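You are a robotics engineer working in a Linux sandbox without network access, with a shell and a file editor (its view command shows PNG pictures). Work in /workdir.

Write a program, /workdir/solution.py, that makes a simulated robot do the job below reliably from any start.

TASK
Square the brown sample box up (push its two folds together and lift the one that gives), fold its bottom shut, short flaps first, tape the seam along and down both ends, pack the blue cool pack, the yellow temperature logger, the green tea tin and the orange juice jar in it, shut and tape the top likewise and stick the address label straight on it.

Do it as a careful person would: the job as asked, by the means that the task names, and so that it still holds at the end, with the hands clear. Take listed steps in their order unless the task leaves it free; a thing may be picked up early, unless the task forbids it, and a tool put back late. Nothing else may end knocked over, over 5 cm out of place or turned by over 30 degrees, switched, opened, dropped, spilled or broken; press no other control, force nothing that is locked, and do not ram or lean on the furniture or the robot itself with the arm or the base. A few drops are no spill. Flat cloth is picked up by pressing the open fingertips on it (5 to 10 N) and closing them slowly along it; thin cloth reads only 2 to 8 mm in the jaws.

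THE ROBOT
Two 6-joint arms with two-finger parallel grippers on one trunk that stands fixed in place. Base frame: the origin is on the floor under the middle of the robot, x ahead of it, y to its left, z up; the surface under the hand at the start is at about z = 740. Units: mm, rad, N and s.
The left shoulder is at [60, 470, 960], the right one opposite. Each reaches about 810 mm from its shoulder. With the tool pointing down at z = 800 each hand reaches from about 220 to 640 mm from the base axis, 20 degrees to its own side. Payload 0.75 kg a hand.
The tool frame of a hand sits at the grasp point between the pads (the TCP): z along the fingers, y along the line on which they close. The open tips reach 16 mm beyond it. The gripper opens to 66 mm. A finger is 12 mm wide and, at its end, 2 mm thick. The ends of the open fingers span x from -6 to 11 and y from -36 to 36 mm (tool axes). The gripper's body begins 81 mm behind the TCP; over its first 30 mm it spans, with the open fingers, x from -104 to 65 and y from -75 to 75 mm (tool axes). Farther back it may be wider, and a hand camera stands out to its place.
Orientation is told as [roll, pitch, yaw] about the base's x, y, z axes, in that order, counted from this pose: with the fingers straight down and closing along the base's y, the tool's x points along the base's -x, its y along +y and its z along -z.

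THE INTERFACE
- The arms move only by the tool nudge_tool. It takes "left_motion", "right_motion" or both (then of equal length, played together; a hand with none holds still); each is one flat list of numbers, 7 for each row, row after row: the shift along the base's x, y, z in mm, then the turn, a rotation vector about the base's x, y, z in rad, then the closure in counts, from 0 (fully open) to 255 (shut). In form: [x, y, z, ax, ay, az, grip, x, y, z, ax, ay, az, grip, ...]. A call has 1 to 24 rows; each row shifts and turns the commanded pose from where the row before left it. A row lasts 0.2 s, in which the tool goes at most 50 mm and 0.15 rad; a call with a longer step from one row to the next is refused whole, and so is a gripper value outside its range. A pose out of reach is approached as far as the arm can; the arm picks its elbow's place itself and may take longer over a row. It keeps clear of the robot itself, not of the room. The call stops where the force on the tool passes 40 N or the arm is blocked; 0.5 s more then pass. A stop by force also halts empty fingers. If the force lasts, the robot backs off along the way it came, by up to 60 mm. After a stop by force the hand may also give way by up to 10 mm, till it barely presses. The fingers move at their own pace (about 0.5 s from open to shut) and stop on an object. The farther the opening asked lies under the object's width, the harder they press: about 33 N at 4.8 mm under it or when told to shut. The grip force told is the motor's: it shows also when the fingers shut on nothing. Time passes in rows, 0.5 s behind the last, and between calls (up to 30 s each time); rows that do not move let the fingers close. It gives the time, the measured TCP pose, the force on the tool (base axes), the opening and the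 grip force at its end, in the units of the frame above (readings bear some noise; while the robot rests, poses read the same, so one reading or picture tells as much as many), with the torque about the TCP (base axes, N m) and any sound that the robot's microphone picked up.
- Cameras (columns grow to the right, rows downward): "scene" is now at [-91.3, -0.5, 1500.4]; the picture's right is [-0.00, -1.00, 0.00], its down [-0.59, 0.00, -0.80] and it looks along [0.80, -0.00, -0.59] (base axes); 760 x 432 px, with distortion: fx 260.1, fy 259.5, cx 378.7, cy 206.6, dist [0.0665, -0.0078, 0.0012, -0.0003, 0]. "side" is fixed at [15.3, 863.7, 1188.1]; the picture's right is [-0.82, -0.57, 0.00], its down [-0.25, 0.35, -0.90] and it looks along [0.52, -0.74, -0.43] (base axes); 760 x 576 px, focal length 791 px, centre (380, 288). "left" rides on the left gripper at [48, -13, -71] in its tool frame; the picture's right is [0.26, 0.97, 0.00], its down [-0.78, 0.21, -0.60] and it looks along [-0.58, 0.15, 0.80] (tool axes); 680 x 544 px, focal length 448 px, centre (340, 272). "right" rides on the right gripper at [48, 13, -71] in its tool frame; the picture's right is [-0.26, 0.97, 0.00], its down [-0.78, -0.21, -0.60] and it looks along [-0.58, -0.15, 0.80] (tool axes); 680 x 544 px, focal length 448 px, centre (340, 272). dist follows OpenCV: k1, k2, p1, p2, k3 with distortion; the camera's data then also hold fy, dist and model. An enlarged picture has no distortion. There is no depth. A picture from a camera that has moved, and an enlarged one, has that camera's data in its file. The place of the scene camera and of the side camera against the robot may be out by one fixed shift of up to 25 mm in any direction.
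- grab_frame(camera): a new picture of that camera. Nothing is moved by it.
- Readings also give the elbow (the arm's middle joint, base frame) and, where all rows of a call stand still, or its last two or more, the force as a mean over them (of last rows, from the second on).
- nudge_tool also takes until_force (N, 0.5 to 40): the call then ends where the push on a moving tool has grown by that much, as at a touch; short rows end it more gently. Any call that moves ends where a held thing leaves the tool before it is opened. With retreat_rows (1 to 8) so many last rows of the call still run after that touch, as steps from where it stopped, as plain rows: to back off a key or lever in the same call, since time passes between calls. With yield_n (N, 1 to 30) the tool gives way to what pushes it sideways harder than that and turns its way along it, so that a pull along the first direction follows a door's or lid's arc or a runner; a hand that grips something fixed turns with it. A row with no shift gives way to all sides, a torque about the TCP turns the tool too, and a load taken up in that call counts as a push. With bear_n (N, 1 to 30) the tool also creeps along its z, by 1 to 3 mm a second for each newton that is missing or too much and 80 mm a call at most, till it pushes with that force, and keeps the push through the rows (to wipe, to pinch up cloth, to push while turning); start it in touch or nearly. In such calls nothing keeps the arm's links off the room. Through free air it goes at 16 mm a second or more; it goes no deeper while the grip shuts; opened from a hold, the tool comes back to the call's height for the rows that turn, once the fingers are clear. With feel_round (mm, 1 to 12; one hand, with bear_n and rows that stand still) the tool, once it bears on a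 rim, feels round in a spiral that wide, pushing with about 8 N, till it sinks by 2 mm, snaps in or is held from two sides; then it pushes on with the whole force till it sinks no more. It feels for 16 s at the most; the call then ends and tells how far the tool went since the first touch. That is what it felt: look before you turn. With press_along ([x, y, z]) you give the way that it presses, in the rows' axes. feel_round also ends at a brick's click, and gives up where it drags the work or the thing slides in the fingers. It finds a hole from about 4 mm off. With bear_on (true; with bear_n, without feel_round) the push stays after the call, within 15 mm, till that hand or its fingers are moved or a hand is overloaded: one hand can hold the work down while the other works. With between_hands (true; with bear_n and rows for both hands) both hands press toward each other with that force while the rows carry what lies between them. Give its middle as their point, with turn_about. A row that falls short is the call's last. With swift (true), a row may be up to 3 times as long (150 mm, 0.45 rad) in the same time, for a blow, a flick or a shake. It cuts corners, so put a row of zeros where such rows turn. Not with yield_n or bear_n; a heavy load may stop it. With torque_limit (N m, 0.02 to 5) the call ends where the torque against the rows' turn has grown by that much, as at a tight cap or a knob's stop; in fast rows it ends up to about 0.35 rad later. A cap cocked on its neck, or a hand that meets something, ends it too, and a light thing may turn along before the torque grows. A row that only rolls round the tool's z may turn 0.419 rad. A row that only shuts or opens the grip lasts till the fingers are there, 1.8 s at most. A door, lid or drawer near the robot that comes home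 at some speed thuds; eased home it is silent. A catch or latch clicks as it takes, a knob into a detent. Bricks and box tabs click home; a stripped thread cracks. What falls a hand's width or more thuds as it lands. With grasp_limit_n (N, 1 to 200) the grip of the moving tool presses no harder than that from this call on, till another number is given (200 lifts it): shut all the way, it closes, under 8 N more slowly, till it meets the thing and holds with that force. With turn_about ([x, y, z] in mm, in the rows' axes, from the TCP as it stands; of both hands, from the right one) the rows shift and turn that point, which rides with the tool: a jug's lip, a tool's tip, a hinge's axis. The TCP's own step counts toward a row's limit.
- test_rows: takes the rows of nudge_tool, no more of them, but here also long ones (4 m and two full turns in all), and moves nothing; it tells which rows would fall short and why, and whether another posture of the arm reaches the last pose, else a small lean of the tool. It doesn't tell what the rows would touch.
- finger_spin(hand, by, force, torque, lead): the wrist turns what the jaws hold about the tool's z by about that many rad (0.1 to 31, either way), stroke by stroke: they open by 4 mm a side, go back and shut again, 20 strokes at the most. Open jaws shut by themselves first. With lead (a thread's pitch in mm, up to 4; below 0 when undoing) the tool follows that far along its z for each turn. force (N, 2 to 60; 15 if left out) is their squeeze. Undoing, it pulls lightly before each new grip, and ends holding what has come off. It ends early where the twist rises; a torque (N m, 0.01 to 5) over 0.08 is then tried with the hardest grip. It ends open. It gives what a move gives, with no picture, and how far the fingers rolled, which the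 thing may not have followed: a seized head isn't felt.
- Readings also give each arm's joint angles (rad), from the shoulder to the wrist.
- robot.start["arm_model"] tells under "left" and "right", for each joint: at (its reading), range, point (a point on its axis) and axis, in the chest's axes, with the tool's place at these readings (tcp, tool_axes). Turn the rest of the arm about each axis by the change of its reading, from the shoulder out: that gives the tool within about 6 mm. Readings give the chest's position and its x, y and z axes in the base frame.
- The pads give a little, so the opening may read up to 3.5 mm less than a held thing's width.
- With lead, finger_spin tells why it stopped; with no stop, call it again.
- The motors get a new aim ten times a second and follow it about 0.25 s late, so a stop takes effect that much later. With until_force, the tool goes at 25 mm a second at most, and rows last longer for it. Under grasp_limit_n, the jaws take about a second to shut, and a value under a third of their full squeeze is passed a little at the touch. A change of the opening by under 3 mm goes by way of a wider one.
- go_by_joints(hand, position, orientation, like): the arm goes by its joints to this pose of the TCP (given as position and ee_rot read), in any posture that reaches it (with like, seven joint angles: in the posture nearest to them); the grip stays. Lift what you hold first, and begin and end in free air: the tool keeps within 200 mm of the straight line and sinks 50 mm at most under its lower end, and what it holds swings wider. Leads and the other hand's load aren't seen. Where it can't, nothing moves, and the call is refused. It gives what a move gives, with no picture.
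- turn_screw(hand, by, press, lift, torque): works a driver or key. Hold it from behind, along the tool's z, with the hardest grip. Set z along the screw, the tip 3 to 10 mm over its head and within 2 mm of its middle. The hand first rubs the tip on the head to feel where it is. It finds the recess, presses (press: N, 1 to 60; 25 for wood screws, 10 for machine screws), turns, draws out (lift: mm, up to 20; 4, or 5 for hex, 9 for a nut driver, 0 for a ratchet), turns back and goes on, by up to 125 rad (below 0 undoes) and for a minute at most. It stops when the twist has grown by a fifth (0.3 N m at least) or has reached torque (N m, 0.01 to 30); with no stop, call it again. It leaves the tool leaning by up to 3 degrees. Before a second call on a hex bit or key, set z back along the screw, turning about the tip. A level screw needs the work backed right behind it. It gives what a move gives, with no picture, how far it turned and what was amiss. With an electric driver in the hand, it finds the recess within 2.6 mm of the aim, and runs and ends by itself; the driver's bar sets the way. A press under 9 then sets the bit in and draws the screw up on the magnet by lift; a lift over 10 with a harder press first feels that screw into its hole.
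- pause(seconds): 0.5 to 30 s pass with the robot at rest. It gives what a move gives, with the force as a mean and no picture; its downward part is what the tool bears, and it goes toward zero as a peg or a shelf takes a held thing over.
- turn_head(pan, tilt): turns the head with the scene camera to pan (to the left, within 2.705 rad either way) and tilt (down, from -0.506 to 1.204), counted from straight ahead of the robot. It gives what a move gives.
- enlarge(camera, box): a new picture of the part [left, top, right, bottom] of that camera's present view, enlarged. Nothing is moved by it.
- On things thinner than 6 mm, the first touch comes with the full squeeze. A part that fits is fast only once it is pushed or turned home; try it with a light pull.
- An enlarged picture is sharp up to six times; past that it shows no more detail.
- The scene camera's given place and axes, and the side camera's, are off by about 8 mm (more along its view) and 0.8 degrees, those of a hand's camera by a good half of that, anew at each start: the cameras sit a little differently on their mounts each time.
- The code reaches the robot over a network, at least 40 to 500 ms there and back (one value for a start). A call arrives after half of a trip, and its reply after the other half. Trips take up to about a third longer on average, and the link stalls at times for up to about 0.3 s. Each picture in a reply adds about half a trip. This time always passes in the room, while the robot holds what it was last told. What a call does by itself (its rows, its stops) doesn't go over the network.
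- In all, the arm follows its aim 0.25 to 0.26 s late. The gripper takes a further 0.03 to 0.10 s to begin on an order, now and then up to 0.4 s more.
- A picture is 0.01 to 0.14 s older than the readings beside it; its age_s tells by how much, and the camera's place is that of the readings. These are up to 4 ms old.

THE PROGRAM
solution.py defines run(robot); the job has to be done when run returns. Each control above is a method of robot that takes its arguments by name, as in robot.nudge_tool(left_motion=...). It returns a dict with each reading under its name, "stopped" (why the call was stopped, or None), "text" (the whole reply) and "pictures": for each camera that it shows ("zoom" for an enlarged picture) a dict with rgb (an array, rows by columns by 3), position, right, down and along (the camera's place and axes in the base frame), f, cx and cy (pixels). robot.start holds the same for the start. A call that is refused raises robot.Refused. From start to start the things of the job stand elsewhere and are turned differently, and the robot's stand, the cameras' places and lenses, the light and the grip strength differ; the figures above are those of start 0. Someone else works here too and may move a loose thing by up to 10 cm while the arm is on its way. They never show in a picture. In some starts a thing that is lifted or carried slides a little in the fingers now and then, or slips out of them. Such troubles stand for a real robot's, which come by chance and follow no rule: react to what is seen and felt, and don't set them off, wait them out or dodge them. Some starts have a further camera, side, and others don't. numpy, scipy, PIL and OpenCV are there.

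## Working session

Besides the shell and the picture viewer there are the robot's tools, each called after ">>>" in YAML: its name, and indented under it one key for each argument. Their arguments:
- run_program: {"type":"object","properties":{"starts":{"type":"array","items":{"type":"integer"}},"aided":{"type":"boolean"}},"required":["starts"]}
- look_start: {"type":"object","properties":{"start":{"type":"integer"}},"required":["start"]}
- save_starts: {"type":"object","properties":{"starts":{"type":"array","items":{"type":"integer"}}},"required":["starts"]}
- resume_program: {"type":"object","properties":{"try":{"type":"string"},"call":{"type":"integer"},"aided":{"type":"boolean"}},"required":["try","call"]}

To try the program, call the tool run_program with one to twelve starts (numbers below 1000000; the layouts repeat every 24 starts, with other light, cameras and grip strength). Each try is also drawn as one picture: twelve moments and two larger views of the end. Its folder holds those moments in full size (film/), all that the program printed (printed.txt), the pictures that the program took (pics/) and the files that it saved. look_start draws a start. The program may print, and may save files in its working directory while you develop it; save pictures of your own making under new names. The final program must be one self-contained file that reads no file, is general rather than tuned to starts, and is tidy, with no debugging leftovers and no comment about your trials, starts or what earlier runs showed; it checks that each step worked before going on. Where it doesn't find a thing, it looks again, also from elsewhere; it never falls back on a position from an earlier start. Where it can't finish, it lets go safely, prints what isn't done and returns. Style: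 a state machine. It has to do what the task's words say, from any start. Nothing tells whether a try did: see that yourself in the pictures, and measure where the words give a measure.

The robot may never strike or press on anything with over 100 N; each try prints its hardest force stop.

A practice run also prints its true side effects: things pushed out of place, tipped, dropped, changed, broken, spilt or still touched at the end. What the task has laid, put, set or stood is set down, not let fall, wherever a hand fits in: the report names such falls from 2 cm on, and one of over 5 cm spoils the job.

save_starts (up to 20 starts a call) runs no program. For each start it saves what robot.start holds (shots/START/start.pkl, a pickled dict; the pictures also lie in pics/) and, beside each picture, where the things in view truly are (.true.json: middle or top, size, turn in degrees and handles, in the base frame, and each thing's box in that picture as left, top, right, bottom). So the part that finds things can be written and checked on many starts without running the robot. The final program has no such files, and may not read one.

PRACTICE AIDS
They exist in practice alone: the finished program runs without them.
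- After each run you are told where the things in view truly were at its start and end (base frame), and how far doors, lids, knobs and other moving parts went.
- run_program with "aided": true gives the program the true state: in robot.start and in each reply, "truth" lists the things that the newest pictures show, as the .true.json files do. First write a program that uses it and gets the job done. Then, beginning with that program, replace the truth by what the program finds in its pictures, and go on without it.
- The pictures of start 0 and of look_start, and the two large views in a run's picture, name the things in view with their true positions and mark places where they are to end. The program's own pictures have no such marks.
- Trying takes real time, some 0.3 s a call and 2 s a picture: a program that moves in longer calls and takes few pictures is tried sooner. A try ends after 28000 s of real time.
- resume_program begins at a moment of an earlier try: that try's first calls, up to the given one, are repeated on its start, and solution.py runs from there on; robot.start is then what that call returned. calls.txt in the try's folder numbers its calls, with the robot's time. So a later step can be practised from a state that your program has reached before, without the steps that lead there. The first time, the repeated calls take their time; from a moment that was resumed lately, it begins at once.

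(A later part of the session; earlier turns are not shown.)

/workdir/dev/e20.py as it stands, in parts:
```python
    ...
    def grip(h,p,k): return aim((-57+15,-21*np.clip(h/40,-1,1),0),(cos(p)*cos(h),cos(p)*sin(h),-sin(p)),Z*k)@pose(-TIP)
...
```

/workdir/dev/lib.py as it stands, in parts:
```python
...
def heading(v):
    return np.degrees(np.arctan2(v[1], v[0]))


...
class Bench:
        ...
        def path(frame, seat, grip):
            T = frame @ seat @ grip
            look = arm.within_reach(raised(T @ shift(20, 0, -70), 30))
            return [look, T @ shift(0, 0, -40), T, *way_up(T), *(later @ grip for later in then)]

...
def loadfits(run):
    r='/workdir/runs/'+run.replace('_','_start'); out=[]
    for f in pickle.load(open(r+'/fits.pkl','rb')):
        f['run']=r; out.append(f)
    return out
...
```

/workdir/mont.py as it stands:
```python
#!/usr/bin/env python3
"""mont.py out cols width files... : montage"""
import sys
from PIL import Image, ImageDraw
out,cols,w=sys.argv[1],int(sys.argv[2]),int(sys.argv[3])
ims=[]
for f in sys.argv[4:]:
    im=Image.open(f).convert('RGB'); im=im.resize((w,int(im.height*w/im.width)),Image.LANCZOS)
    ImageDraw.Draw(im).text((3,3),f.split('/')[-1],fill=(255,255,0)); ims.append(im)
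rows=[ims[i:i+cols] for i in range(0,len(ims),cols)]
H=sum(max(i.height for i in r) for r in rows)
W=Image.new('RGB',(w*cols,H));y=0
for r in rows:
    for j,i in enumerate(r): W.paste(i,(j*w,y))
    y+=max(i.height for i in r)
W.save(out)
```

>>> run_program:
  starts: [0,1,2,4,5,6,7,8]
  aided: true

```text
start 0: the program ran to its end; ended at 400 s after 234 calls; force stops 0; side effects: none; picture: runs/050_start0/film.png
truly, at the start (base frame, mm): brown sample box middle [489.0, 138.0, 742.0], turned -100.0 degrees; blue cool pack middle [582.0, 355.0, 752.0], turned 25.0 degrees; brown sample box inside top [445.0, 146.0, 828.0], turned -100.0 degrees; yellow temperature logger middle [520.0, 529.0, 750.0], turned -2.0 degrees; green tea tin middle [444.0, 345.0, 760.0], turned -58.0 degrees; orange juice jar middle [375.0, 510.0, 770.0], turned 165.0 degrees; address label middle [561.0, -421.0, 815.0], turned -66.0 degrees; brown sample box back bottom flap middle [367.0, -13.0, 752.0], turned to 0.0 degrees (shut 90.0, open 0.0); brown sample box right bottom flap middle [364.0, -48.0, 745.0], turned to -0.0 degrees (shut 90.0, open 0.0); brown sample box back wall middle [459.0, -29.0, 752.0], turned to 178.0 degrees (shut 90.0, open 0.0); brown sample box back top flap middle [551.0, -45.0, 752.0], turned to 0.0 degrees (shut 90.0, open 0.0); brown sample box front bottom flap middle [396.0, 155.0, 742.0], turned to 0.0 degrees (shut 90.0, open 0.0); brown sample box left bottom flap middle [406.0, 189.0, 749.0], turned to 0.0 degrees (shut 90.0, open 0.0); brown sample box left wall middle [495.0, 173.0, 749.0], turned to 2.0 degrees (shut 90.0, open 0.0); brown sample box front top flap middle [581.0, 122.0, 742.0], turned to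 0.0 degrees (shut 90.0, open 0.0); brown sample box left top flap middle [583.0, 157.0, 749.0], turned to 0.0 degrees (shut 90.0, open 0.0)
truly, at the end (base frame, mm): brown sample box middle [337.0, -97.0, 876.0], turned -34.0 degrees; blue cool pack middle [582.0, 355.0, 752.0], turned 25.0 degrees; brown sample box inside top [385.0, -25.0, 921.0], turned -34.0 degrees; yellow temperature logger middle [520.0, 529.0, 750.0], turned -2.0 degrees; green tea tin middle [444.0, 345.0, 760.0], turned -58.0 degrees; orange juice jar middle [375.0, 510.0, 770.0], turned 165.0 degrees; address label middle [561.0, -421.0, 815.0], turned -66.0 degrees; label feeder middle [585.0, -411.0, 777.0], turned -66.0 degrees; brown sample box front bottom flap middle [356.0, -68.0, 953.0], turned to 53.3 degrees (shut 90.0, open 0.0)
truly, parts that move: brown sample box back bottom flap turns from 90 (shut) to 0 (open) degrees: 0 at the start, -0.3 to 90.3 on the way, 53.3 at the end; brown sample box right bottom flap turns from 90 (shut) to 0 (open) degrees: -0 at the start, -0 to 158.9 on the way, 88.3 at the end; brown sample box back wall turns from 90 (shut) to 0 (open) degrees: 178 at the start, 45 to 178 on the way, 91.1 at the end; brown sample box back top flap turns from 90 (shut) to 0 (open) degrees: 0 at the start, -1.4 to 1.1 on the way, 0.8 at the end; brown sample box front bottom flap turns from 90 (shut) to 0 (open) degrees: 0 at the start, 0 to 90.3 on the way, 53.3 at the end; brown sample box left bottom flap turns from 90 (shut) to 0 (open) degrees: 0 at the start, 0 to 158.8 on the way, 88.3 at the end; brown sample box left wall turns from 90 (shut) to 0 (open) degrees: 2 at the start, 2 to 135 on the way, 88.9 at the end; brown sample box front top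 flap turns from 90 (shut) to 0 (open) degrees: 0 at the start, -1.3 to 1.9 on the way, 0.2 at the end
Trouble in take_gun: the tape gun does not stay where I saw it
Trouble in take_gun: the tape gun does not stay where I saw it
Trouble in take_gun: the tape gun does not stay where I saw it
EXC too many troubles
ended in hold_shut bottom call 234
real 377 cpu 28

start 1: the program ran to its end; ended at 203 s after 96 calls; force stops 0; side effects: none; picture: runs/050_start1/film.png
truly, at the start (base frame, mm): brown sample box middle [295.0, 137.0, 742.0], turned -67.0 degrees; blue cool pack middle [476.0, 340.0, 752.0], turned -173.0 degrees; brown sample box inside top [254.0, 120.0, 828.0], turned -67.0 degrees; yellow temperature logger middle [332.0, 525.0, 750.0], turned -150.0 degrees; green tea tin middle [317.0, 358.0, 760.0], turned -131.0 degrees; orange juice jar middle [442.0, 497.0, 770.0], turned 161.0 degrees; address label middle [440.0, -403.0, 815.0], turned -92.0 degrees; brown sample box back bottom flap middle [273.0, -56.0, 752.0], turned to 0.0 degrees (shut 90.0, open 0.0); brown sample box back wall middle [360.0, -20.0, 752.0], turned to 178.0 degrees (shut 90.0, open 0.0); brown sample box front bottom flap middle [208.0, 101.0, 742.0], turned to 0.0 degrees (shut 90.0, open 0.0); brown sample box left bottom flap middle [198.0, 135.0, 749.0], turned to 0.0 degrees (shut 90.0, open 0.0); brown sample box left wall middle [281.0, 169.0, 749.0], turned to 2.0 degrees (shut 90.0, open 0.0); brown sample box back top flap middle [447.0, 16.0, 752.0], turned to 0.0 degrees (shut 90.0, open 0.0); brown sample box front top flap middle [382.0, 173.0, 742.0], turned to 0.0 degrees (shut 90.0, open 0.0); brown sample box left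 top flap middle [364.0, 204.0, 749.0], turned to 0.0 degrees (shut 90.0, open 0.0); red tape gun middle [440.0, -209.0, 769.0], turned 8.0 degrees
truly, at the end (base frame, mm): brown sample box middle [296.0, 171.0, 742.0], turned -74.0 degrees; blue cool pack middle [476.0, 340.0, 752.0], turned -173.0 degrees; brown sample box inside top [253.0, 159.0, 828.0], turned -74.0 degrees; yellow temperature logger middle [332.0, 525.0, 750.0], turned -150.0 degrees; green tea tin middle [317.0, 358.0, 760.0], turned -131.0 degrees; orange juice jar middle [442.0, 497.0, 770.0], turned 161.0 degrees; address label middle [440.0, -403.0, 815.0], turned -92.0 degrees; label feeder middle [466.0, -404.0, 777.0], turned -92.0 degrees; brown sample box left top flap middle [373.0, 229.0, 749.0], turned to 0.0 degrees (shut 90.0, open 0.0); brown sample box left wall middle [286.0, 205.0, 749.0], turned to 2.0 degrees (shut 90.0, open 0.0); brown sample box front top flap middle [386.0, 197.0, 742.0], turned to 0.1 degrees (shut 90.0, open 0.0); red tape gun middle [440.0, -209.0, 769.0], turned 8.0 degrees
truly, parts that move: brown sample box back bottom flap turns from 90 (shut) to 0 (open) degrees: 0 at the start, 0 to 0 on the way, 0 at the end; brown sample box back wall turns from 90 (shut) to 0 (open) degrees: 178 at the start, 178 to 178 on the way, 178 at the end; brown sample box front bottom flap turns from 90 (shut) to 0 (open) degrees: 0 at the start, 0 to 0.1 on the way, 0.1 at the end; brown sample box left bottom flap turns from 90 (shut) to 0 (open) degrees: 0 at the start, 0 to 0 on the way, 0 at the end; brown sample box left wall turns from 90 (shut) to 0 (open) degrees: 2 at the start, 2 to 2 on the way, 2 at the end; brown sample box back top flap turns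 from 90 (shut) to 0 (open) degrees: 0 at the start, 0 to 0 on the way, 0 at the end; brown sample box front top flap turns from 90 (shut) to 0 (open) degrees: 0 at the start, 0 to 0.1 on the way, 0.1 at the end; brown sample box left top flap turns from 90 (shut) to 0 (open) degrees: 0 at the start, 0 to 0 on the way, 0 at the end
Trouble in square_up: the arm was stopped: out of reach
Trouble in square_up: the arm was stopped: out of reach
Trouble in square_up: the arm was stopped: out of reach
EXC too many troubles
ended in square_up lying call 96
real 167 cpu 10

start 2: the program ran to its end; ended at 191 s after 109 calls; force stops 0; side effects: none; picture: runs/050_start2/film.png
truly, at the start (base frame, mm): brown sample box middle [485.0, 24.0, 742.0], turned -94.0 degrees; blue cool pack middle [388.0, 288.0, 752.0], turned 22.0 degrees; brown sample box inside top [441.0, 28.0, 828.0], turned -94.0 degrees; yellow temperature logger middle [515.0, 210.0, 750.0], turned -64.0 degrees; green tea tin middle [422.0, 435.0, 760.0], turned -111.0 degrees; orange juice jar middle [593.0, 337.0, 770.0], turned -30.0 degrees; address label middle [394.0, -546.0, 815.0], turned -81.0 degrees; brown sample box left bottom flap middle [398.0, 66.0, 749.0], turned to 0.0 degrees (shut 90.0, open 0.0); brown sample box back bottom flap middle [378.0, -138.0, 752.0], turned to 0.0 degrees (shut 90.0, open 0.0); brown sample box front bottom flap middle [391.0, 31.0, 742.0], turned to 0.0 degrees (shut 90.0, open 0.0); brown sample box left wall middle [488.0, 59.0, 749.0], turned to 2.0 degrees (shut 90.0, open 0.0); brown sample box back wall middle [472.0, -145.0, 752.0], turned to 178.0 degrees (shut 90.0, open 0.0); brown sample box left top flap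 middle [577.0, 52.0, 749.0], turned to 0.0 degrees (shut 90.0, open 0.0); brown sample box front top flap middle [579.0, 17.0, 742.0], turned to 0.0 degrees (shut 90.0, open 0.0); brown sample box back top flap middle [566.0, -152.0, 752.0], turned to 0.0 degrees (shut 90.0, open 0.0)
truly, at the end (base frame, mm): brown sample box middle [310.0, 12.0, 876.0], turned -90.0 degrees; blue cool pack middle [388.0, 288.0, 752.0], turned 22.0 degrees; brown sample box inside top [397.0, 12.0, 921.0], turned -90.0 degrees; yellow temperature logger middle [515.0, 210.0, 750.0], turned -64.0 degrees; green tea tin middle [422.0, 435.0, 760.0], turned -111.0 degrees; orange juice jar middle [593.0, 337.0, 770.0], turned -30.0 degrees; address label middle [394.0, -546.0, 815.0], turned -81.0 degrees; label feeder middle [420.0, -542.0, 777.0], turned -81.0 degrees; red tape gun middle [482.0, -374.0, 769.0], turned -8.0 degrees; brown sample box left wall middle [396.0, 134.0, 876.0], turned to 90.1 degrees (shut 90.0, open 0.0); brown sample box right wall middle [397.0, -109.0, 876.0], turned to 90.1 degrees (shut 90.0, open 0.0); brown sample box left bottom flap middle [397.0, 91.0, 927.0], turned to 84.6 degrees (shut 90.0, open 0.0)
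truly, parts that move: brown sample box left bottom flap turns from 90 (shut) to 0 (open) degrees: 0 at the start, 0 to 159.4 on the way, 84.6 at the end; brown sample box back bottom flap turns from 90 (shut) to 0 (open) degrees: 0 at the start, 0 to 0 on the way, 0 at the end; brown sample box front bottom flap turns from 90 (shut) to 0 (open) degrees: 0 at the start, 0 to 0.1 on the way, 0.1 at the end; brown sample box left wall turns from 90 (shut) to 0 (open) degrees: 2 at the start, 2 to 135 on the way, 90.1 at the end; brown sample box back wall turns from 90 (shut) to 0 (open) degrees: 178 at the start, 45 to 178 on the way, 89.9 at the end; brown sample box left top flap turns from 90 (shut) to 0 (open) degrees: 0 at the start, 0 to 0 on the way, 0 at the end; brown sample box front top flap turns from 90 (shut) to 0 (open) degrees: 0 at the start, 0 to 2 on the way, 2 at the end; brown sample box back top flap turns from 90 (shut) to 0 (open) degrees: 0 at the start, 0 to 0 on the way, 0 at the end
Trouble in fold_long_flaps: the left arm does not reach
Trouble in spread_flaps: the left arm does not reach
Trouble in spread_flaps: the left arm does not reach
EXC too many troubles
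ended in spread_flaps bottom call 109
real 176 cpu 13

start 4: the program ran to its end; ended at 904 s after 512 calls; force stops 0; side effects: none; picture: runs/050_start4/film.png
truly, at the start (base frame, mm): brown sample box middle [485.0, 94.0, 742.0], turned -96.0 degrees; blue cool pack middle [628.0, 291.0, 752.0], turned 127.0 degrees; brown sample box inside top [441.0, 98.0, 828.0], turned -96.0 degrees; yellow temperature logger middle [437.0, 331.0, 750.0], turned -32.0 degrees; green tea tin middle [387.0, 452.0, 760.0], turned 54.0 degrees; orange juice jar middle [355.0, 304.0, 770.0], turned 97.0 degrees; address label middle [562.0, -473.0, 815.0], turned -97.0 degrees; brown sample box back bottom flap middle [376.0, -66.0, 752.0], turned to 0.0 degrees (shut 90.0, open 0.0); brown sample box right bottom flap middle [376.0, -102.0, 745.0], turned to -0.0 degrees (shut 90.0, open 0.0); brown sample box back wall middle [469.0, -75.0, 752.0], turned to 178.0 degrees (shut 90.0, open 0.0); brown sample box front bottom flap middle [392.0, 103.0, 742.0], turned to 0.0 degrees (shut 90.0, open 0.0); brown sample box left bottom flap middle [399.0, 137.0, 749.0], turned to 0.0 degrees (shut 90.0, open 0.0); brown sample box back top flap middle [562.0, -84.0, 752.0], turned to 0.0 degrees (shut 90.0, open 0.0); brown sample box left wall middle [489.0, 129.0, 749.0], turned to 2.0 degrees (shut 90.0, open 0.0); brown sample box front top flap middle [579.0, 85.0, 742.0], turned to 0.0 degrees (shut 90.0, open 0.0); red tape gun middle [449.0, -302.0, 769.0], turned 10.0 degrees
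truly, at the end (base frame, mm): brown sample box middle [445.0, 63.0, 792.0], turned -31.0 degrees; blue cool pack middle [395.0, -16.0, 759.0], turned 149.0 degrees; brown sample box inside top [401.0, -11.0, 748.0], turned -31.0 degrees; yellow temperature logger middle [397.0, -21.0, 781.0], turned -33.0 degrees; green tea tin middle [427.0, 41.0, 763.0], turned -146.0 degrees; orange juice jar middle [364.0, -63.0, 774.0], turned 149.0 degrees; address label middle [375.0, -54.0, 845.0], turned -124.0 degrees; label feeder middle [588.0, -476.0, 777.0], turned -97.0 degrees; red tape gun middle [476.0, -299.0, 769.0], turned 10.0 degrees
truly, parts that move: brown sample box back bottom flap turns from 90 (shut) to 0 (open) degrees: 0 at the start, 0 to 90.4 on the way, 90 at the end; brown sample box right bottom flap turns from 90 (shut) to 0 (open) degrees: -0 at the start, -0 to 158.4 on the way, 89.7 at the end; brown sample box back wall turns from 90 (shut) to 0 (open) degrees: 178 at the start, 45 to 178 on the way, 90.1 at the end; brown sample box front bottom flap turns from 90 (shut) to 0 (open) degrees: 0 at the start, 0 to 90.5 on the way, 90 at the end; brown sample box left bottom flap turns from 90 (shut) to 0 (open) degrees: 0 at the start, 0 to 158.7 on the way, 89.7 at the end; brown sample box back top flap turns from 90 (shut) to 0 (open) degrees: 0 at the start, -72.1 to 90.6 on the way, 90.3 at the end; brown sample box left wall turns from 90 (shut) to 0 (open) degrees: 2 at the start, 2 to 135 on the way, 89.9 at the end; brown sample box front top flap turns from 90 (shut) to 0 (open) degrees: 0 at the start, -72.1 to 90.6 on the way, 90.3 at the end
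ended in done top call 512
real 874 cpu 29

start 5: the program ran to its end; ended at 424 s after 236 calls; force stops 0; side effects: none; picture: runs/050_start5/film.png
truly, at the start (base frame, mm): brown sample box middle [456.0, 127.0, 742.0], turned -107.0 degrees; blue cool pack middle [643.0, 384.0, 752.0], turned 6.0 degrees; brown sample box inside top [413.0, 140.0, 828.0], turned -107.0 degrees; yellow temperature logger middle [482.0, 451.0, 750.0], turned -67.0 degrees; green tea tin middle [386.0, 446.0, 760.0], turned 140.0 degrees; orange juice jar middle [402.0, 351.0, 770.0], turned -39.0 degrees; address label middle [485.0, -493.0, 815.0], turned -71.0 degrees; brown sample box back bottom flap middle [317.0, -9.0, 752.0], turned to 0.0 degrees (shut 90.0, open 0.0); brown sample box back wall middle [407.0, -36.0, 752.0], turned to 178.0 degrees (shut 90.0, open 0.0); brown sample box back top flap middle [497.0, -63.0, 752.0], turned to 0.0 degrees (shut 90.0, open 0.0); brown sample box front bottom flap middle [366.0, 154.0, 742.0], turned to 0.0 degrees (shut 90.0, open 0.0); brown sample box left bottom flap middle [380.0, 187.0, 749.0], turned to 0.0 degrees (shut 90.0, open 0.0); brown sample box left wall middle [466.0, 161.0, 749.0], turned to 2.0 degrees (shut 90.0, open 0.0); brown sample box front top flap middle [546.0, 100.0, 742.0], turned to 0.0 degrees (shut 90.0, open 0.0); brown sample box left top flap middle [552.0, 135.0, 749.0], turned to 0.0 degrees (shut 90.0, open 0.0); red tape gun middle [543.0, -284.0, 769.0], turned -6.0 degrees
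truly, at the end (base frame, mm): brown sample box middle [368.0, -123.0, 876.0], turned -29.0 degrees; blue cool pack middle [643.0, 384.0, 752.0], turned 6.0 degrees; brown sample box inside top [410.0, -47.0, 921.0], turned -29.0 degrees; yellow temperature logger middle [482.0, 451.0, 750.0], turned -67.0 degrees; green tea tin middle [386.0, 446.0, 760.0], turned 140.0 degrees; orange juice jar middle [402.0, 351.0, 770.0], turned -39.0 degrees; address label middle [485.0, -493.0, 815.0], turned -71.0 degrees; label feeder middle [510.0, -485.0, 777.0], turned -71.0 degrees; brown sample box front bottom flap middle [389.0, -85.0, 927.0], turned to 90.5 degrees (shut 90.0, open 0.0)
truly, parts that move: brown sample box back bottom flap turns from 90 (shut) to 0 (open) degrees: 0 at the start, 0 to 90.6 on the way, 90.5 at the end; brown sample box back wall turns from 90 (shut) to 0 (open) degrees: 178 at the start, 45 to 178 on the way, 90.4 at the end; brown sample box back top flap turns from 90 (shut) to 0 (open) degrees: 0 at the start, -2.2 to 6.6 on the way, 0.3 at the end; brown sample box front bottom flap turns from 90 (shut) to 0 (open) degrees: 0 at the start, 0 to 90.6 on the way, 90.5 at the end; brown sample box left bottom flap turns from 90 (shut) to 0 (open) degrees: 0 at the start, 0 to 159.3 on the way, 93.8 at the end; brown sample box left wall turns from 90 (shut) to 0 (open) degrees: 2 at the start, 2 to 135 on the way, 89.6 at the end; brown sample box front top flap turns from 90 (shut) to 0 (open) degrees: 0 at the start, -0.5 to 3.4 on the way, 0.2 at the end; brown sample box left top flap turns from 90 (shut) to 0 (open) degrees: 0 at the start, 0 to 0 on the way, 0 at the end
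Trouble in tape: the arm was stopped: stopped in row 7 (right hand): the arm was blocked; the commanded pose is now the measured one
Trouble in take_gun: the right arm does not reach
Trouble in take_gun: the right arm does not reach
EXC too many troubles
ended in hold_shut bottom call 236
real 389 cpu 23

start 6: the program ran to its end; ended at 183 s after 101 calls; force stops 0; side effects: none; picture: runs/050_start6/film.png
truly, at the start (base frame, mm): brown sample box middle [459.0, 48.0, 742.0], turned -82.0 degrees; blue cool pack middle [454.0, 355.0, 752.0], turned -19.0 degrees; brown sample box inside top [415.0, 41.0, 828.0], turned -82.0 degrees; yellow temperature logger middle [681.0, 257.0, 750.0], turned -97.0 degrees; green tea tin middle [332.0, 302.0, 760.0], turned 48.0 degrees; orange juice jar middle [561.0, 248.0, 770.0], turned 8.0 degrees; address label middle [420.0, -567.0, 815.0], turned -94.0 degrees; brown sample box back bottom flap middle [391.0, -134.0, 752.0], turned to 0.0 degrees (shut 90.0, open 0.0); brown sample box front bottom flap middle [366.0, 34.0, 742.0], turned to 0.0 degrees (shut 90.0, open 0.0); brown sample box back wall middle [484.0, -120.0, 752.0], turned to 178.0 degrees (shut 90.0, open 0.0); brown sample box left bottom flap middle [365.0, 69.0, 749.0], turned to 0.0 degrees (shut 90.0, open 0.0); brown sample box left wall middle [454.0, 83.0, 749.0], turned to 2.0 degrees (shut 90.0, open 0.0); brown sample box back top flap middle [577.0, -107.0, 752.0], turned to 0.0 degrees (shut 90.0, open 0.0); brown sample box front top flap middle [552.0, 62.0, 742.0], turned to 0.0 degrees (shut 90.0, open 0.0); brown sample box left top flap middle [543.0, 96.0, 749.0], turned to 0.0 degrees (shut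 90.0, open 0.0); red tape gun middle [526.0, -359.0, 769.0], turned 15.0 degrees
truly, at the end (base frame, mm): brown sample box middle [311.0, 8.0, 876.0], turned -90.0 degrees; blue cool pack middle [454.0, 355.0, 752.0], turned -19.0 degrees; brown sample box inside top [398.0, 8.0, 921.0], turned -90.0 degrees; yellow temperature logger middle [681.0, 257.0, 750.0], turned -97.0 degrees; green tea tin middle [332.0, 302.0, 760.0], turned 48.0 degrees; orange juice jar middle [561.0, 248.0, 770.0], turned 8.0 degrees; address label middle [420.0, -567.0, 815.0], turned -94.0 degrees; label feeder middle [446.0, -569.0, 777.0], turned -94.0 degrees; red tape gun middle [526.0, -359.0, 769.0], turned 15.0 degrees; brown sample box left wall middle [398.0, 131.0, 876.0], turned to 90.5 degrees (shut 90.0, open 0.0); brown sample box right wall middle [398.0, -113.0, 876.0], turned to 90.5 degrees (shut 90.0, open 0.0); brown sample box left bottom flap middle [399.0, 88.0, 927.0], turned to 84.6 degrees (shut 90.0, open 0.0)
truly, parts that move: brown sample box back bottom flap turns from 90 (shut) to 0 (open) degrees: 0 at the start, 0 to 0 on the way, 0 at the end; brown sample box front bottom flap turns from 90 (shut) to 0 (open) degrees: 0 at the start, 0 to 0.1 on the way, 0.1 at the end; brown sample box back wall turns from 90 (shut) to 0 (open) degrees: 178 at the start, 45 to 178 on the way, 89.5 at the end; brown sample box left bottom flap turns from 90 (shut) to 0 (open) degrees: 0 at the start, 0 to 159.1 on the way, 84.6 at the end; brown sample box left wall turns from 90 (shut) to 0 (open) degrees: 2 at the start, 2 to 135 on the way, 90.5 at the end; brown sample box back top flap turns from 90 (shut) to 0 (open) degrees: 0 at the start, -0.2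 to 0.5 on the way, -0.2 at the end; brown sample box front top flap turns from 90 (shut) to 0 (open) degrees: 0 at the start, 0 to 1.9 on the way, 1.9 at the end; brown sample box left top flap turns from 90 (shut) to 0 (open) degrees: 0 at the start, 0 to 0 on the way, -0 at the end
Trouble in fold_long_flaps: the left arm does not reach
Trouble in spread_flaps: the left arm does not reach
Trouble in spread_flaps: the left arm does not reach
EXC too many troubles
ended in spread_flaps bottom call 101
real 175 cpu 13

start 7: the program ran to its end; ended at 412 s after 196 calls; force stops 0; side effects: none; picture: runs/050_start7/film.png
truly, at the start (base frame, mm): brown sample box middle [414.0, 61.0, 742.0], turned -83.0 degrees; blue cool pack middle [502.0, 464.0, 752.0], turned -8.0 degrees; brown sample box inside top [369.0, 55.0, 828.0], turned -83.0 degrees; yellow temperature logger middle [430.0, 342.0, 750.0], turned 27.0 degrees; green tea tin middle [346.0, 442.0, 760.0], turned 80.0 degrees; orange juice jar middle [470.0, 251.0, 770.0], turned -173.0 degrees; address label middle [384.0, -498.0, 815.0], turned -83.0 degrees; brown sample box back bottom flap middle [341.0, -120.0, 752.0], turned to 0.0 degrees (shut 90.0, open 0.0); brown sample box front bottom flap middle [320.0, 49.0, 742.0], turned to 0.0 degrees (shut 90.0, open 0.0); brown sample box left bottom flap middle [320.0, 84.0, 749.0], turned to 0.0 degrees (shut 90.0, open 0.0); brown sample box back wall middle [435.0, -108.0, 752.0], turned to 178.0 degrees (shut 90.0, open 0.0); brown sample box left wall middle [409.0, 95.0, 749.0], turned to 2.0 degrees (shut 90.0, open 0.0); brown sample box back top flap middle [528.0, -96.0, 752.0], turned to 0.0 degrees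 (shut 90.0, open 0.0); brown sample box front top flap middle [507.0, 72.0, 742.0], turned to 0.0 degrees (shut 90.0, open 0.0); brown sample box left top flap middle [498.0, 107.0, 749.0], turned to 0.0 degrees (shut 90.0, open 0.0); red tape gun middle [407.0, -305.0, 769.0], turned 2.0 degrees
truly, at the end (base frame, mm): brown sample box middle [321.0, -19.0, 876.0], turned -31.0 degrees; blue cool pack middle [502.0, 464.0, 752.0], turned -8.0 degrees; brown sample box inside top [366.0, 55.0, 921.0], turned -31.0 degrees; yellow temperature logger middle [430.0, 342.0, 750.0], turned 27.0 degrees; green tea tin middle [346.0, 442.0, 760.0], turned 80.0 degrees; orange juice jar middle [470.0, 251.0, 770.0], turned -173.0 degrees; address label middle [384.0, -498.0, 815.0], turned -83.0 degrees; label feeder middle [410.0, -495.0, 777.0], turned -83.0 degrees; red tape gun middle [414.0, -306.0, 769.0], turned 1.0 degrees; brown sample box back bottom flap middle [395.0, 99.0, 953.0], turned to 53.4 degrees (shut 90.0, open 0.0); brown sample box left wall middle [262.0, 118.0, 876.0], turned to 89.2 degrees (shut 90.0, open 0.0); brown sample box left bottom flap middle [299.0, 95.0, 925.0], turned to 88.1 degrees (shut 90.0, open 0.0); brown sample box back wall middle [412.0, 128.0, 876.0], turned to 90.8 degrees (shut 90.0, open 0.0)
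truly, parts that move: brown sample box back bottom flap turns from 90 (shut) to 0 (open) degrees: 0 at the start, 0 to 90.3 on the way, 53.4 at the end; brown sample box front bottom flap turns from 90 (shut) to 0 (open) degrees: 0 at the start, 0 to 90.3 on the way, 53.4 at the end; brown sample box left bottom flap turns from 90 (shut) to 0 (open) degrees: 0 at the start, 0 to 158.7 on the way, 88.1 at the end; brown sample box back wall turns from 90 (shut) to 0 (open) degrees: 178 at the start, 45 to 178 on the way, 90.8 at the end; brown sample box left wall turns from 90 (shut) to 0 (open) degrees: 2 at the start, 2 to 135 on the way, 89.2 at the end; brown sample box back top flap turns from 90 (shut) to 0 (open) degrees: 0 at the start, -1.9 to 1.3 on the way, 1.2 at the end; brown sample box front top flap turns from 90 (shut) to 0 (open) degrees: 0 at the start, -0.1 to 3.1 on the way, 1.2 at the end; brown sample box left top flap turns from 90 (shut) to 0 (open) degrees: 0 at the start, 0 to 0 on the way, 0 at the end
Trouble in take_gun: I did not get hold of the tape gun
Trouble in take_gun: I did not get hold of the tape gun
Trouble in take_gun: I did not get hold of the tape gun
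EXC too many troubles
ended in hold_shut bottom call 196
real 367 cpu 19

start 8: the program ran to its end; ended at 955 s after 519 calls; force stops 0; side effects: none; picture: runs/050_start8/film.png
truly, at the start (base frame, mm): brown sample box middle [490.0, 112.0, 742.0], turned -87.0 degrees; blue cool pack middle [638.0, 383.0, 752.0], turned 141.0 degrees; brown sample box inside top [446.0, 110.0, 828.0], turned -87.0 degrees; yellow temperature logger middle [373.0, 544.0, 750.0], turned -116.0 degrees; green tea tin middle [300.0, 356.0, 760.0], turned 54.0 degrees; orange juice jar middle [521.0, 368.0, 770.0], turned 168.0 degrees; address label middle [407.0, -496.0, 815.0], turned -55.0 degrees; brown sample box back bottom flap middle [405.0, -62.0, 752.0], turned to 0.0 degrees (shut 90.0, open 0.0); brown sample box right bottom flap middle [411.0, -97.0, 745.0], turned to -0.0 degrees (shut 90.0, open 0.0); brown sample box front bottom flap middle [396.0, 107.0, 742.0], turned to 0.0 degrees (shut 90.0, open 0.0); brown sample box left bottom flap middle [398.0, 143.0, 749.0], turned to 0.0 degrees (shut 90.0, open 0.0); brown sample box back wall middle [499.0, -57.0, 752.0], turned to 178.0 degrees (shut 90.0, open 0.0); brown sample box left wall middle [488.0, 147.0, 749.0], turned to 2.0 degrees (shut 90.0, open 0.0); brown sample box back top flap middle [593.0, -52.0, 752.0], turned to 0.0 degrees (shut 90.0, open 0.0); brown sample box front top flap middle [584.0, 117.0, 742.0], turned to 0.0 degrees (shut 90.0, open 0.0); brown sample box left top flap middle [578.0, 152.0, 749.0], turned to 0.0 degrees (shut 90.0, open 0.0)
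truly, at the end (base frame, mm): brown sample box middle [416.0, 72.0, 792.0], turned -30.0 degrees; blue cool pack middle [367.0, -9.0, 759.0], turned 151.0 degrees; brown sample box inside top [373.0, -4.0, 748.0], turned -30.0 degrees; yellow temperature logger middle [367.0, -10.0, 781.0], turned -32.0 degrees; green tea tin middle [398.0, 46.0, 763.0], turned -130.0 degrees; orange juice jar middle [344.0, -58.0, 774.0], turned 146.0 degrees; address label middle [342.0, -47.0, 845.0], turned -115.0 degrees; label feeder middle [428.0, -481.0, 777.0], turned -55.0 degrees; red tape gun middle [464.0, -268.0, 769.0], turned -8.0 degrees
truly, parts that move: brown sample box back bottom flap turns from 90 (shut) to 0 (open) degrees: 0 at the start, 0 to 90.3 on the way, 90 at the end; brown sample box right bottom flap turns from 90 (shut) to 0 (open) degrees: -0 at the start, -0 to 158.7 on the way, 89.7 at the end; brown sample box front bottom flap turns from 90 (shut) to 0 (open) degrees: 0 at the start, 0 to 90.3 on the way, 90 at the end; brown sample box left bottom flap turns from 90 (shut) to 0 (open) degrees: 0 at the start, 0 to 159.1 on the way, 89.7 at the end; brown sample box back wall turns from 90 (shut) to 0 (open) degrees: 178 at the start, 45 to 178 on the way, 90.1 at the end; brown sample box left wall turns from 90 (shut) to 0 (open) degrees: 2 at the start, 2 to 135 on the way, 89.9 at the end; brown sample box back top flap turns from 90 (shut) to 0 (open) degrees: 0 at the start, -72.2 to 90.3 on the way, 90.3 at the end; brown sample box front top flap turns from 90 (shut) to 0 (open) degrees: 0 at the start, -71.2 to 90.3 on the way, 90.2 at the end
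ended in done top call 519
real 939 cpu 30
```

```bash
cd /workdir
echo S0; grep -A5 -m1 "== take_gun" runs/050_start0/notes.txt | cut -c1-150; echo S7; grep -A4 -m1 "== take_gun" runs/050_start7/notes.txt | cut -c1-150; echo S5; grep -A26 -m1 "== take_gun" runs/050_start5/notes.txt | cut -c1-130; echo S1; grep -m1 "out of reach" runs/050_start1/notes.txt | cut -c1-330; grep -m4 "see box" runs/050_start1/notes.txt | cut -c1-70
```

```text
S0
== take_gun bottom call 132 t 242 cpu 14
  133 see tape gun q 0.86 moved 0.2 [ 580.7 -229.2] 15.6  no truth
  139 see tape gun q 0.87 moved inf [ 580.6 -229.2] 15.6  true off [-1.  -0.1  0. ] [-0.7  0.3  0. ] tilt 0
  143 see tape gun q 0.86 moved inf [ 580.6 -229.2] 15.6  true off [-1.  -0.1  0. ] [-0.7  0.3  0. ] tilt 0
  147 see tape gun q 0.87 moved inf [ 580.6 -229.3] 15.6  true off [-1.  -0.1  0. ] [-0.7  0.3  0. ] tilt 0
  151 see tape gun q 0.86 moved inf [ 580.6 -229.2] 15.6  true off [-1.  -0.1  0. ] [-0.7  0.2  0. ] tilt 0
S7
== take_gun bottom call 138 t 286 cpu 14
  139 see tape gun q 0.60 moved 7.4 [ 419.3 -218.8] -86.4  no truth
  141 see tape gun q 0.61 moved 2.4 [ 422.8 -218.7] -88.7  true off [ 44.9 -25.1   0. ] [ 155.4 -102.9    0. ] tilt 0
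== hold_shut bottom call 150 t 314 cpu 16
  154 see box q 0.71 moved 3.7 [371.7  45.9] 59.1 [90. 90. 90. 90. 90.] br[-85.6   1.4  -1.3] ba[87.8 -2.4 -1.3] le[  3.3 121.9  -1.3] ri[  -0.3 -122.
S5
== take_gun bottom call 140 t 251 cpu 14
  141 see tape gun q 0.88 moved 0.5 [ 496.5 -298.5] -5.7  no truth
  145 see tape gun q 0.65 moved 0.6 [ 497.  -298.3] -5.9  true off [1.3 0.9 0. ] [ 1.5 -0.7  0. ] tilt 0
== tape bottom call 150 t 270 cpu 15
  152 held tape gun q 0.48 [-10.8  -0.2   2.    0.    4.2  -0. ] w 21.8 true off [ 7.8  2.9 -1. ] [ 7.7  3.1 -0.6] tilt 94
    153 roll [-160  -46  120]  -> [-160.4    1.6  -44.5] w 21.8 q4 -0.86
    158 roll [-135.7  -46.   120. ]  -> [-141.6    0.2  -53.6] w 21.8 q4 -0.83
    159 press r 7N off [-1.9  1.  -5.3] F [10.9 -3.2 -7.8]
  ! 160 ['heard: rip']
    160 roll [-135.7    8.   120. ] (7, 0) -> [-130.3   -0.2    1. ] w 22.4 q4 -0.76
    161 roll [-135.7   24.   105. ]  -> [-136.3    0.5   17.3] w 21.6 q4 -0.64
  ! 162 ['heard: rip']
    162 roll [-99.  24.  88.]  -> [-97.3  -1.7  25.3] w 21.6 q4 -0.45
    163 roll [-99.  12.  85.] (0, -5) -> [-98.7  -3.4  23.7] w 21.6 q4 -0.47
  ! 164 ['heard: rip']
    164 roll [-70  12  85] (1, -5) -> [-66.8  -1.6  23.8] w 21.6 q4 -0.43
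  ! 165 ['heard: rip, rip']
    165 roll [-15  12  80] (1, -5) -> [-11.5  -1.6  23.4] w 21.6 q4 -0.39
    169 press l 12N off [-0.6 -2.6 -0.3] F [-7.4  5.7 22. ]
  ! 170 ['heard: rip, rip']
  ! 171 ['heard: rip, rip']
    171 roll [130.  12.  66.] (0, -5) -> [122.3  -2.9  17.8] w 22.1 q4 -0.64
    172 roll [135.7  12.   66. ] (0, -5) -> [128.   -2.4  16.9] w 22.2 q4 -0.65
    173 roll [136.7  10.   35. ]  -> [138.4   1.5  11. ] w 22.2 q4 -0.85
    174 roll [135.7  -2.   30. ]  -> [143.5  -2.8   7.6] w 21.7 q4 -0.89
    175 roll [135.7  -7.   30. ]  -> [143.5  -3.1   7.2] w 21.7 q4 -0.89
    176 roll [135.7 -21.2  30. ]  -> [146.4  -4.1   1.6] w 22.2 q4 -0.88
S1
  ! 77 ["left hand out of reach, approached as far as the arm can: row 7 (row 7: the arm would meet the robot's body; short by 6.0 mm and 0.0 rad)"]
  47 see box q 0.94 moved 1.8 [297.7 134. ] 22.7 [2. 0. 0. 0. 0.] br[-
  49 see box q 0.94 moved 1.5 [299.4 133.9] 22.3 [2. 0. 0. 0. 0.] br[-
  55 see box q 0.81 moved 3.7 [309.3 134.8] 16.5 [2. 0. 0. 0. 0.] br[-
  60 see box q 0.90 moved 0.6 [308.7 134.5] 16.6 [2. 0. 0. 0. 0.] br[-
```

```bash
cd /workdir && ./gp 050_5 171 182 | cut -c1-120; grep -A9 "176 roll" runs/050_start5/notes.txt | cut -c1-150; ./fv 050_0:137 050_7:139,141 050_5:152; python3 - <<'E'
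import sys; sys.path.insert(0,'/workdir/dev')
from lib import *
print([(f['n'],round(f['r'][0],2),round(heading(f['r'][1][:,0]))) for f in loadfits('050_7') if f['name']=='tape gun' and f['n']<100])
E
cp v/m.png v/m1.png; python3 mont.py v/m2.png 2 720 $(ls runs/050_start7/views/004*_head.png | sed -n 2p) $(ls runs/050_start1/views/004*_head.png | sed -n 2p); python3 -c "
import cv2,numpy as np
a,b=cv2.imread('v/m1.png'),cv2.imread('v/m2.png'); w=min(a.shape[1],b.shape[1]); cv2.imwrite('v/m.png',cv2.resize(np.vstack([a[:,:w],b[:,:w]]),None,fx=.8,fy=.8))"
```

```text
171 grip [ 4. 29.] pitch -4 yaw 3 tilt 90 read [122.  -3.  18.] true [106.   1.  13.] w 22.1 rip, rip
172 grip [ 4. 29.] pitch -3 yaw 3 tilt 90 read [128.  -2.  17.] true [110.   3.  13.] w 22.2 
173 grip [ 2. 29.] pitch -4 yaw 2 tilt 90 read [138.   1.  11.] true [123.   7.  11.] w 22.2 
174 grip [ 2. 28.] pitch -4 yaw -0 tilt 91 read [143.  -3.   8.] true [131.   1.   4.] w 21.7 
175 grip [ 2. 28.] pitch -4 yaw 1 tilt 91 read [143.  -3.   7.] true [130.   2.   6.] w 21.7 
176 grip [ 3. 29.] pitch -3 yaw 3 tilt 90 read [146.  -4.   2.] true [130.   1.   6.] w 22.2 
177 grip [ 5. 29.] pitch -3 yaw 11 tilt 89 read [142.  -1. -20.] true [114.   5.   5.] w 24.3 
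178 grip [ 5. 28.] pitch -3 yaw 10 tilt 90 read [143.  -2. -19.] true [114.   4.   4.] w 24.3 
179 grip [ 4. 29.] pitch -2 yaw 11 tilt 89 read [116.  -4. -20.] true [88.  4.  6.] w 24.3 
180 grip [ 3. 29.] pitch -4 yaw 14 tilt 91 read [107.  -8. -34.] true [78. -5.  5.] w 25.3 
181 grip [ 2. 28.] pitch -4 yaw -2 tilt 89 read [110.  -5.  20.] true [100.  -2.  14.] w 21.6 
182 grip [ 1. 28.] pitch -4 yaw -1 tilt 89 read [110.  -6.  21.] true [99. -1. 16.] w 21.6 
    176 roll [135.7 -21.2  30. ]  -> [146.4  -4.1   1.6] w 22.2 q4 -0.88
    177 roll [135.7 -29.7  30. ]  -> [142.4  -0.7 -20.4] w 24.3 q4 -0.89
    178 roll [132.7 -29.7  30. ]  -> [142.5  -2.  -19.5] w 24.3 q4 -0.89
    179 press r 8N off [15.9 -5.7  9.5] F [-10.    6.9  10.3]
  ! 180 ['stopped in row 7 (right hand): the arm was blocked; the commanded pose is now the measured one']
  ! 181 ['stops so far: 1']
  ! 182 ['stops so far: 1']
  ! 183 ['heard: snap', 'stops so far: 1']
  ! 184 ['stops so far: 1']
  ! 185 ['stops so far: 1']
[(45, np.float64(0.86), -87), (45, np.float64(0.85), -117), (45, np.float64(0.85), 2), (45, np.float64(0.72), -56)]
```

View /workdir/v/m.png

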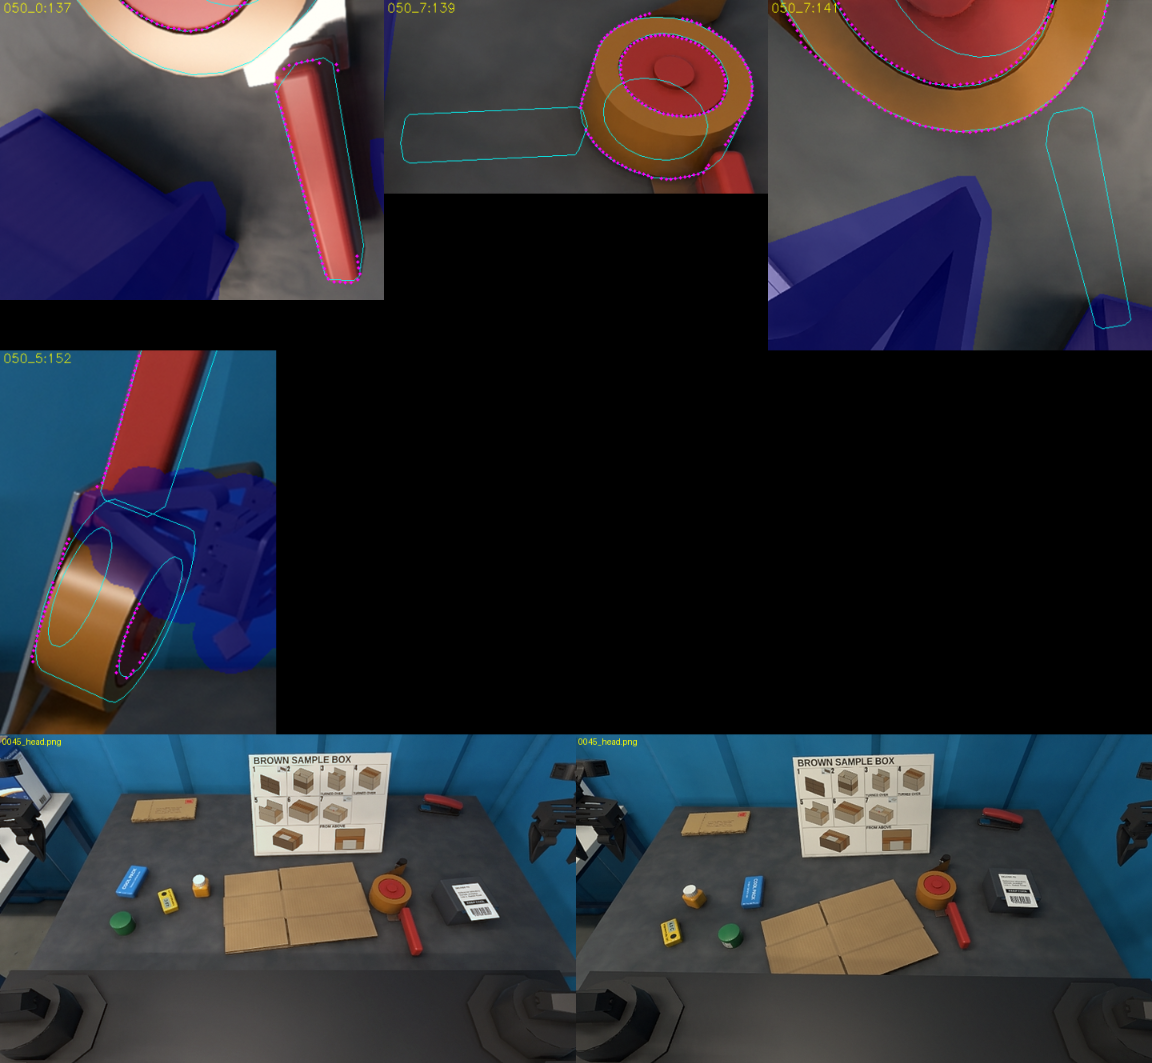

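```bash
cd /workdir && cat > tp <<'E'
#!/bin/bash
# tp run_start : key taping moments (top at -15, far corner) + tape contrast
r=${1/_/_start}; grep -h "held tape\|M .* tape" runs/$r/notes.txt | cut -c1-105
for n in $(grep "roll \[-15 " runs/$r/notes.txt | awk '{print $1}'); do m=$(awk -v n=$n '$1>n && /press r/{print $1; exit}' runs/$r/notes.txt); ./gp $1 $n $((m+2)) | awk -v n=$n -v m=$m '$1==n||$1>=m-4' | sed -E 's/grip.*yaw/yaw/; s/tilt [0-9]+//; s/\.( |\])/\1/g; s/ +/ /g'; done
E
chmod +x tp; ./tp 050_4; ./tp 050_8; grep -h " M " runs/050_start[48]/notes.txt | grep -v tape | cut -c5-90
```

```text
  145 held tape gun q 0.49 [-8.3 -0.1  0.5 -0.   6.1 -0. ] w 22.0 true off [ 1.5  1.8 -0.6] [ 1.1  2.  -0
  M 189 tape [1 1 1 7 7 7 7 7 7 7 7 7 7 7 7 6 6 6]
  423 held tape gun q 0.52 [-5.3 -0.  -0.5  0.   5.5 -0. ] w 21.3 true off [-0.8  1.6 -1. ] [-1.   0.9 -0
  M 470 tape [6 1 1 0 7 7 7 7 7 7 7 7 7 7 7 7 6 6]
157 yaw 0 read [-14 -3 17] true [-18 -2 13] w 21.6 rip, rip
165 yaw 0 read [141 1 4] true [132 8 4] w 21.8 
166 yaw 0 read [138 -3 3] true [129 4 4] w 21.8 
167 yaw -0 read [143 2 -10] true [135 10 -10] w 21.8 rip
168 yaw -2 read [139 1 -13] true [135 9 -16] w 21.8 
169 yaw -11 read [120 -3 -7] true [137 5 -32] w 24.2 rip
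170 yaw -13 read [117 -2 -37] true [135 6 -65] w 25.0 rip
171 yaw -12 read [119 -5 -35] true [148 4 -50] w 25.0 
436 yaw 0 read [-9 -1 15] true [-13 1 14] w 22.2 rip, rip
444 yaw 0 read [145 2 -0] true [138 7 1] w 21.8 
445 yaw 1 read [143 -0 -5] true [136 5 -1] w 21.8 
446 yaw -0 read [143 -1 -7] true [137 2 -5] w 21.8 
447 yaw -2 read [137 0 -15] true [136 5 -19] w 21.7 
448 yaw -11 read [119 0 -11] true [136 7 -35] w 24.4 rip
449 yaw -12 read [116 0 -37] true [136 7 -64] w 24.9 rip, snap, rip
450 yaw -13 read [118 -2 -36] true [151 4 -50] w 25.0 
  153 held tape gun q 0.57 [-1.7  0.2  3.5 -0.   6.  -0. ] w 21.7 true off [-0.5  1.3 -0.9] [ 0.1  2.1 -1
  M 197 tape [5 3 3 7 7 7 7 7 7 7 7 7 7 7 7 7 6 6]
  430 held tape gun q 0.50 [-1.4  0.   3.   0.   7.  -0. ] w 22.0 true off [-0.9  2.4 -0.5] [-0.3  2.1 -1
  M 477 tape [6 5 4 7 7 7 7 7 7 7 7 7 7 7 7 6 6 5]
166 yaw -0 read [-9 -1 15] true [-11 -1 14] w 21.6 rip, rip
173 yaw 0 read [144 3 4] true [142 6 4] w 21.6 
174 yaw -0 read [140 -1 -5] true [138 1 -6] w 21.6 
175 yaw -1 read [140 1 -10] true [139 3 -11] w 21.6 
176 yaw -0 read [138 -1 -11] true [137 3 -11] w 21.6 
177 yaw -7 read [126 -4 -7] true [139 -1 -24] w 23.0 rip
178 yaw -9 read [122 -4 -36] true [137 -1 -56] w 23.3 rip
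179 yaw -9 read [121 -6 -37] true [145 -3 -47] w 23.3 
443 yaw -0 read [-9 -3 15] true [-10 1 14] w 21.9 rip, rip
451 yaw -0 read [147 1 -1] true [145 7 -1] w 21.9 
452 yaw -0 read [139 -0 -5] true [137 7 -5] w 21.9 
453 yaw -1 read [139 0 -9] true [139 7 -10] w 21.9 
454 yaw -1 read [138 0 -13] true [137 8 -14] w 22.0 
455 yaw -6 read [126 -1 -9] true [138 7 -23] w 23.0 rip
456 yaw -8 read [122 0 -36] true [138 10 -54] w 23.5 rip, snap, rip
457 yaw -9 read [122 -3 -38] true [146 7 -47] w 23.5 
114 short flaps [0.0, 0.35]
118 long flaps [[9.62, 6.3, 4.74], [2.74, -2.25, 4.26]]
119 long flaps [[2.67, -2.22, 11.47], [4.57, 0.61, 9.9]]
131 held shut [0.37, -3.21, -0.55]
261 in box 4223.89990234375
292 in box 2117.070068359375
318 in box 1925.469970703125
364 in box 1735.0999755859375
391 short flaps [0.0, 0.04]
395 long flaps [[8.77, 5.4, -0.61], [-0.95, -1.2, 2.66]]
396 long flaps [[6.43, -1.37, 8.48], [2.82, 3.73, 13.86]]
409 held shut [0.63, -2.93, -0.38]
511 label [1.0, -1.05, -4.48, 0.0, -2.79]
121 short flaps [0.0, 0.12]
125 long flaps [[9.17, 4.46, 4.47], [0.92, -3.61, 3.36]]
126 long flaps [[2.32, -3.29, 9.36], [4.5, -1.04, 11.14]]
139 held shut [0.78, -3.99, -1.74]
274 in box 4048.179931640625
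295 in box 2081.330078125
324 in box 1951.9599609375
366 in box 1852.8199462890625
394 short flaps [0.0, 0.01]
398 long flaps [[5.81, 5.11, 0.21], [-0.06, -0.08, 0.9]]
399 long flaps [[3.94, -0.94, 8.5], [1.87, 3.32, 13.29]]
416 held shut [-1.89, -5.47, -0.68]
518 label [1.0, -6.78, -7.66, 0.0, 4.46]
```

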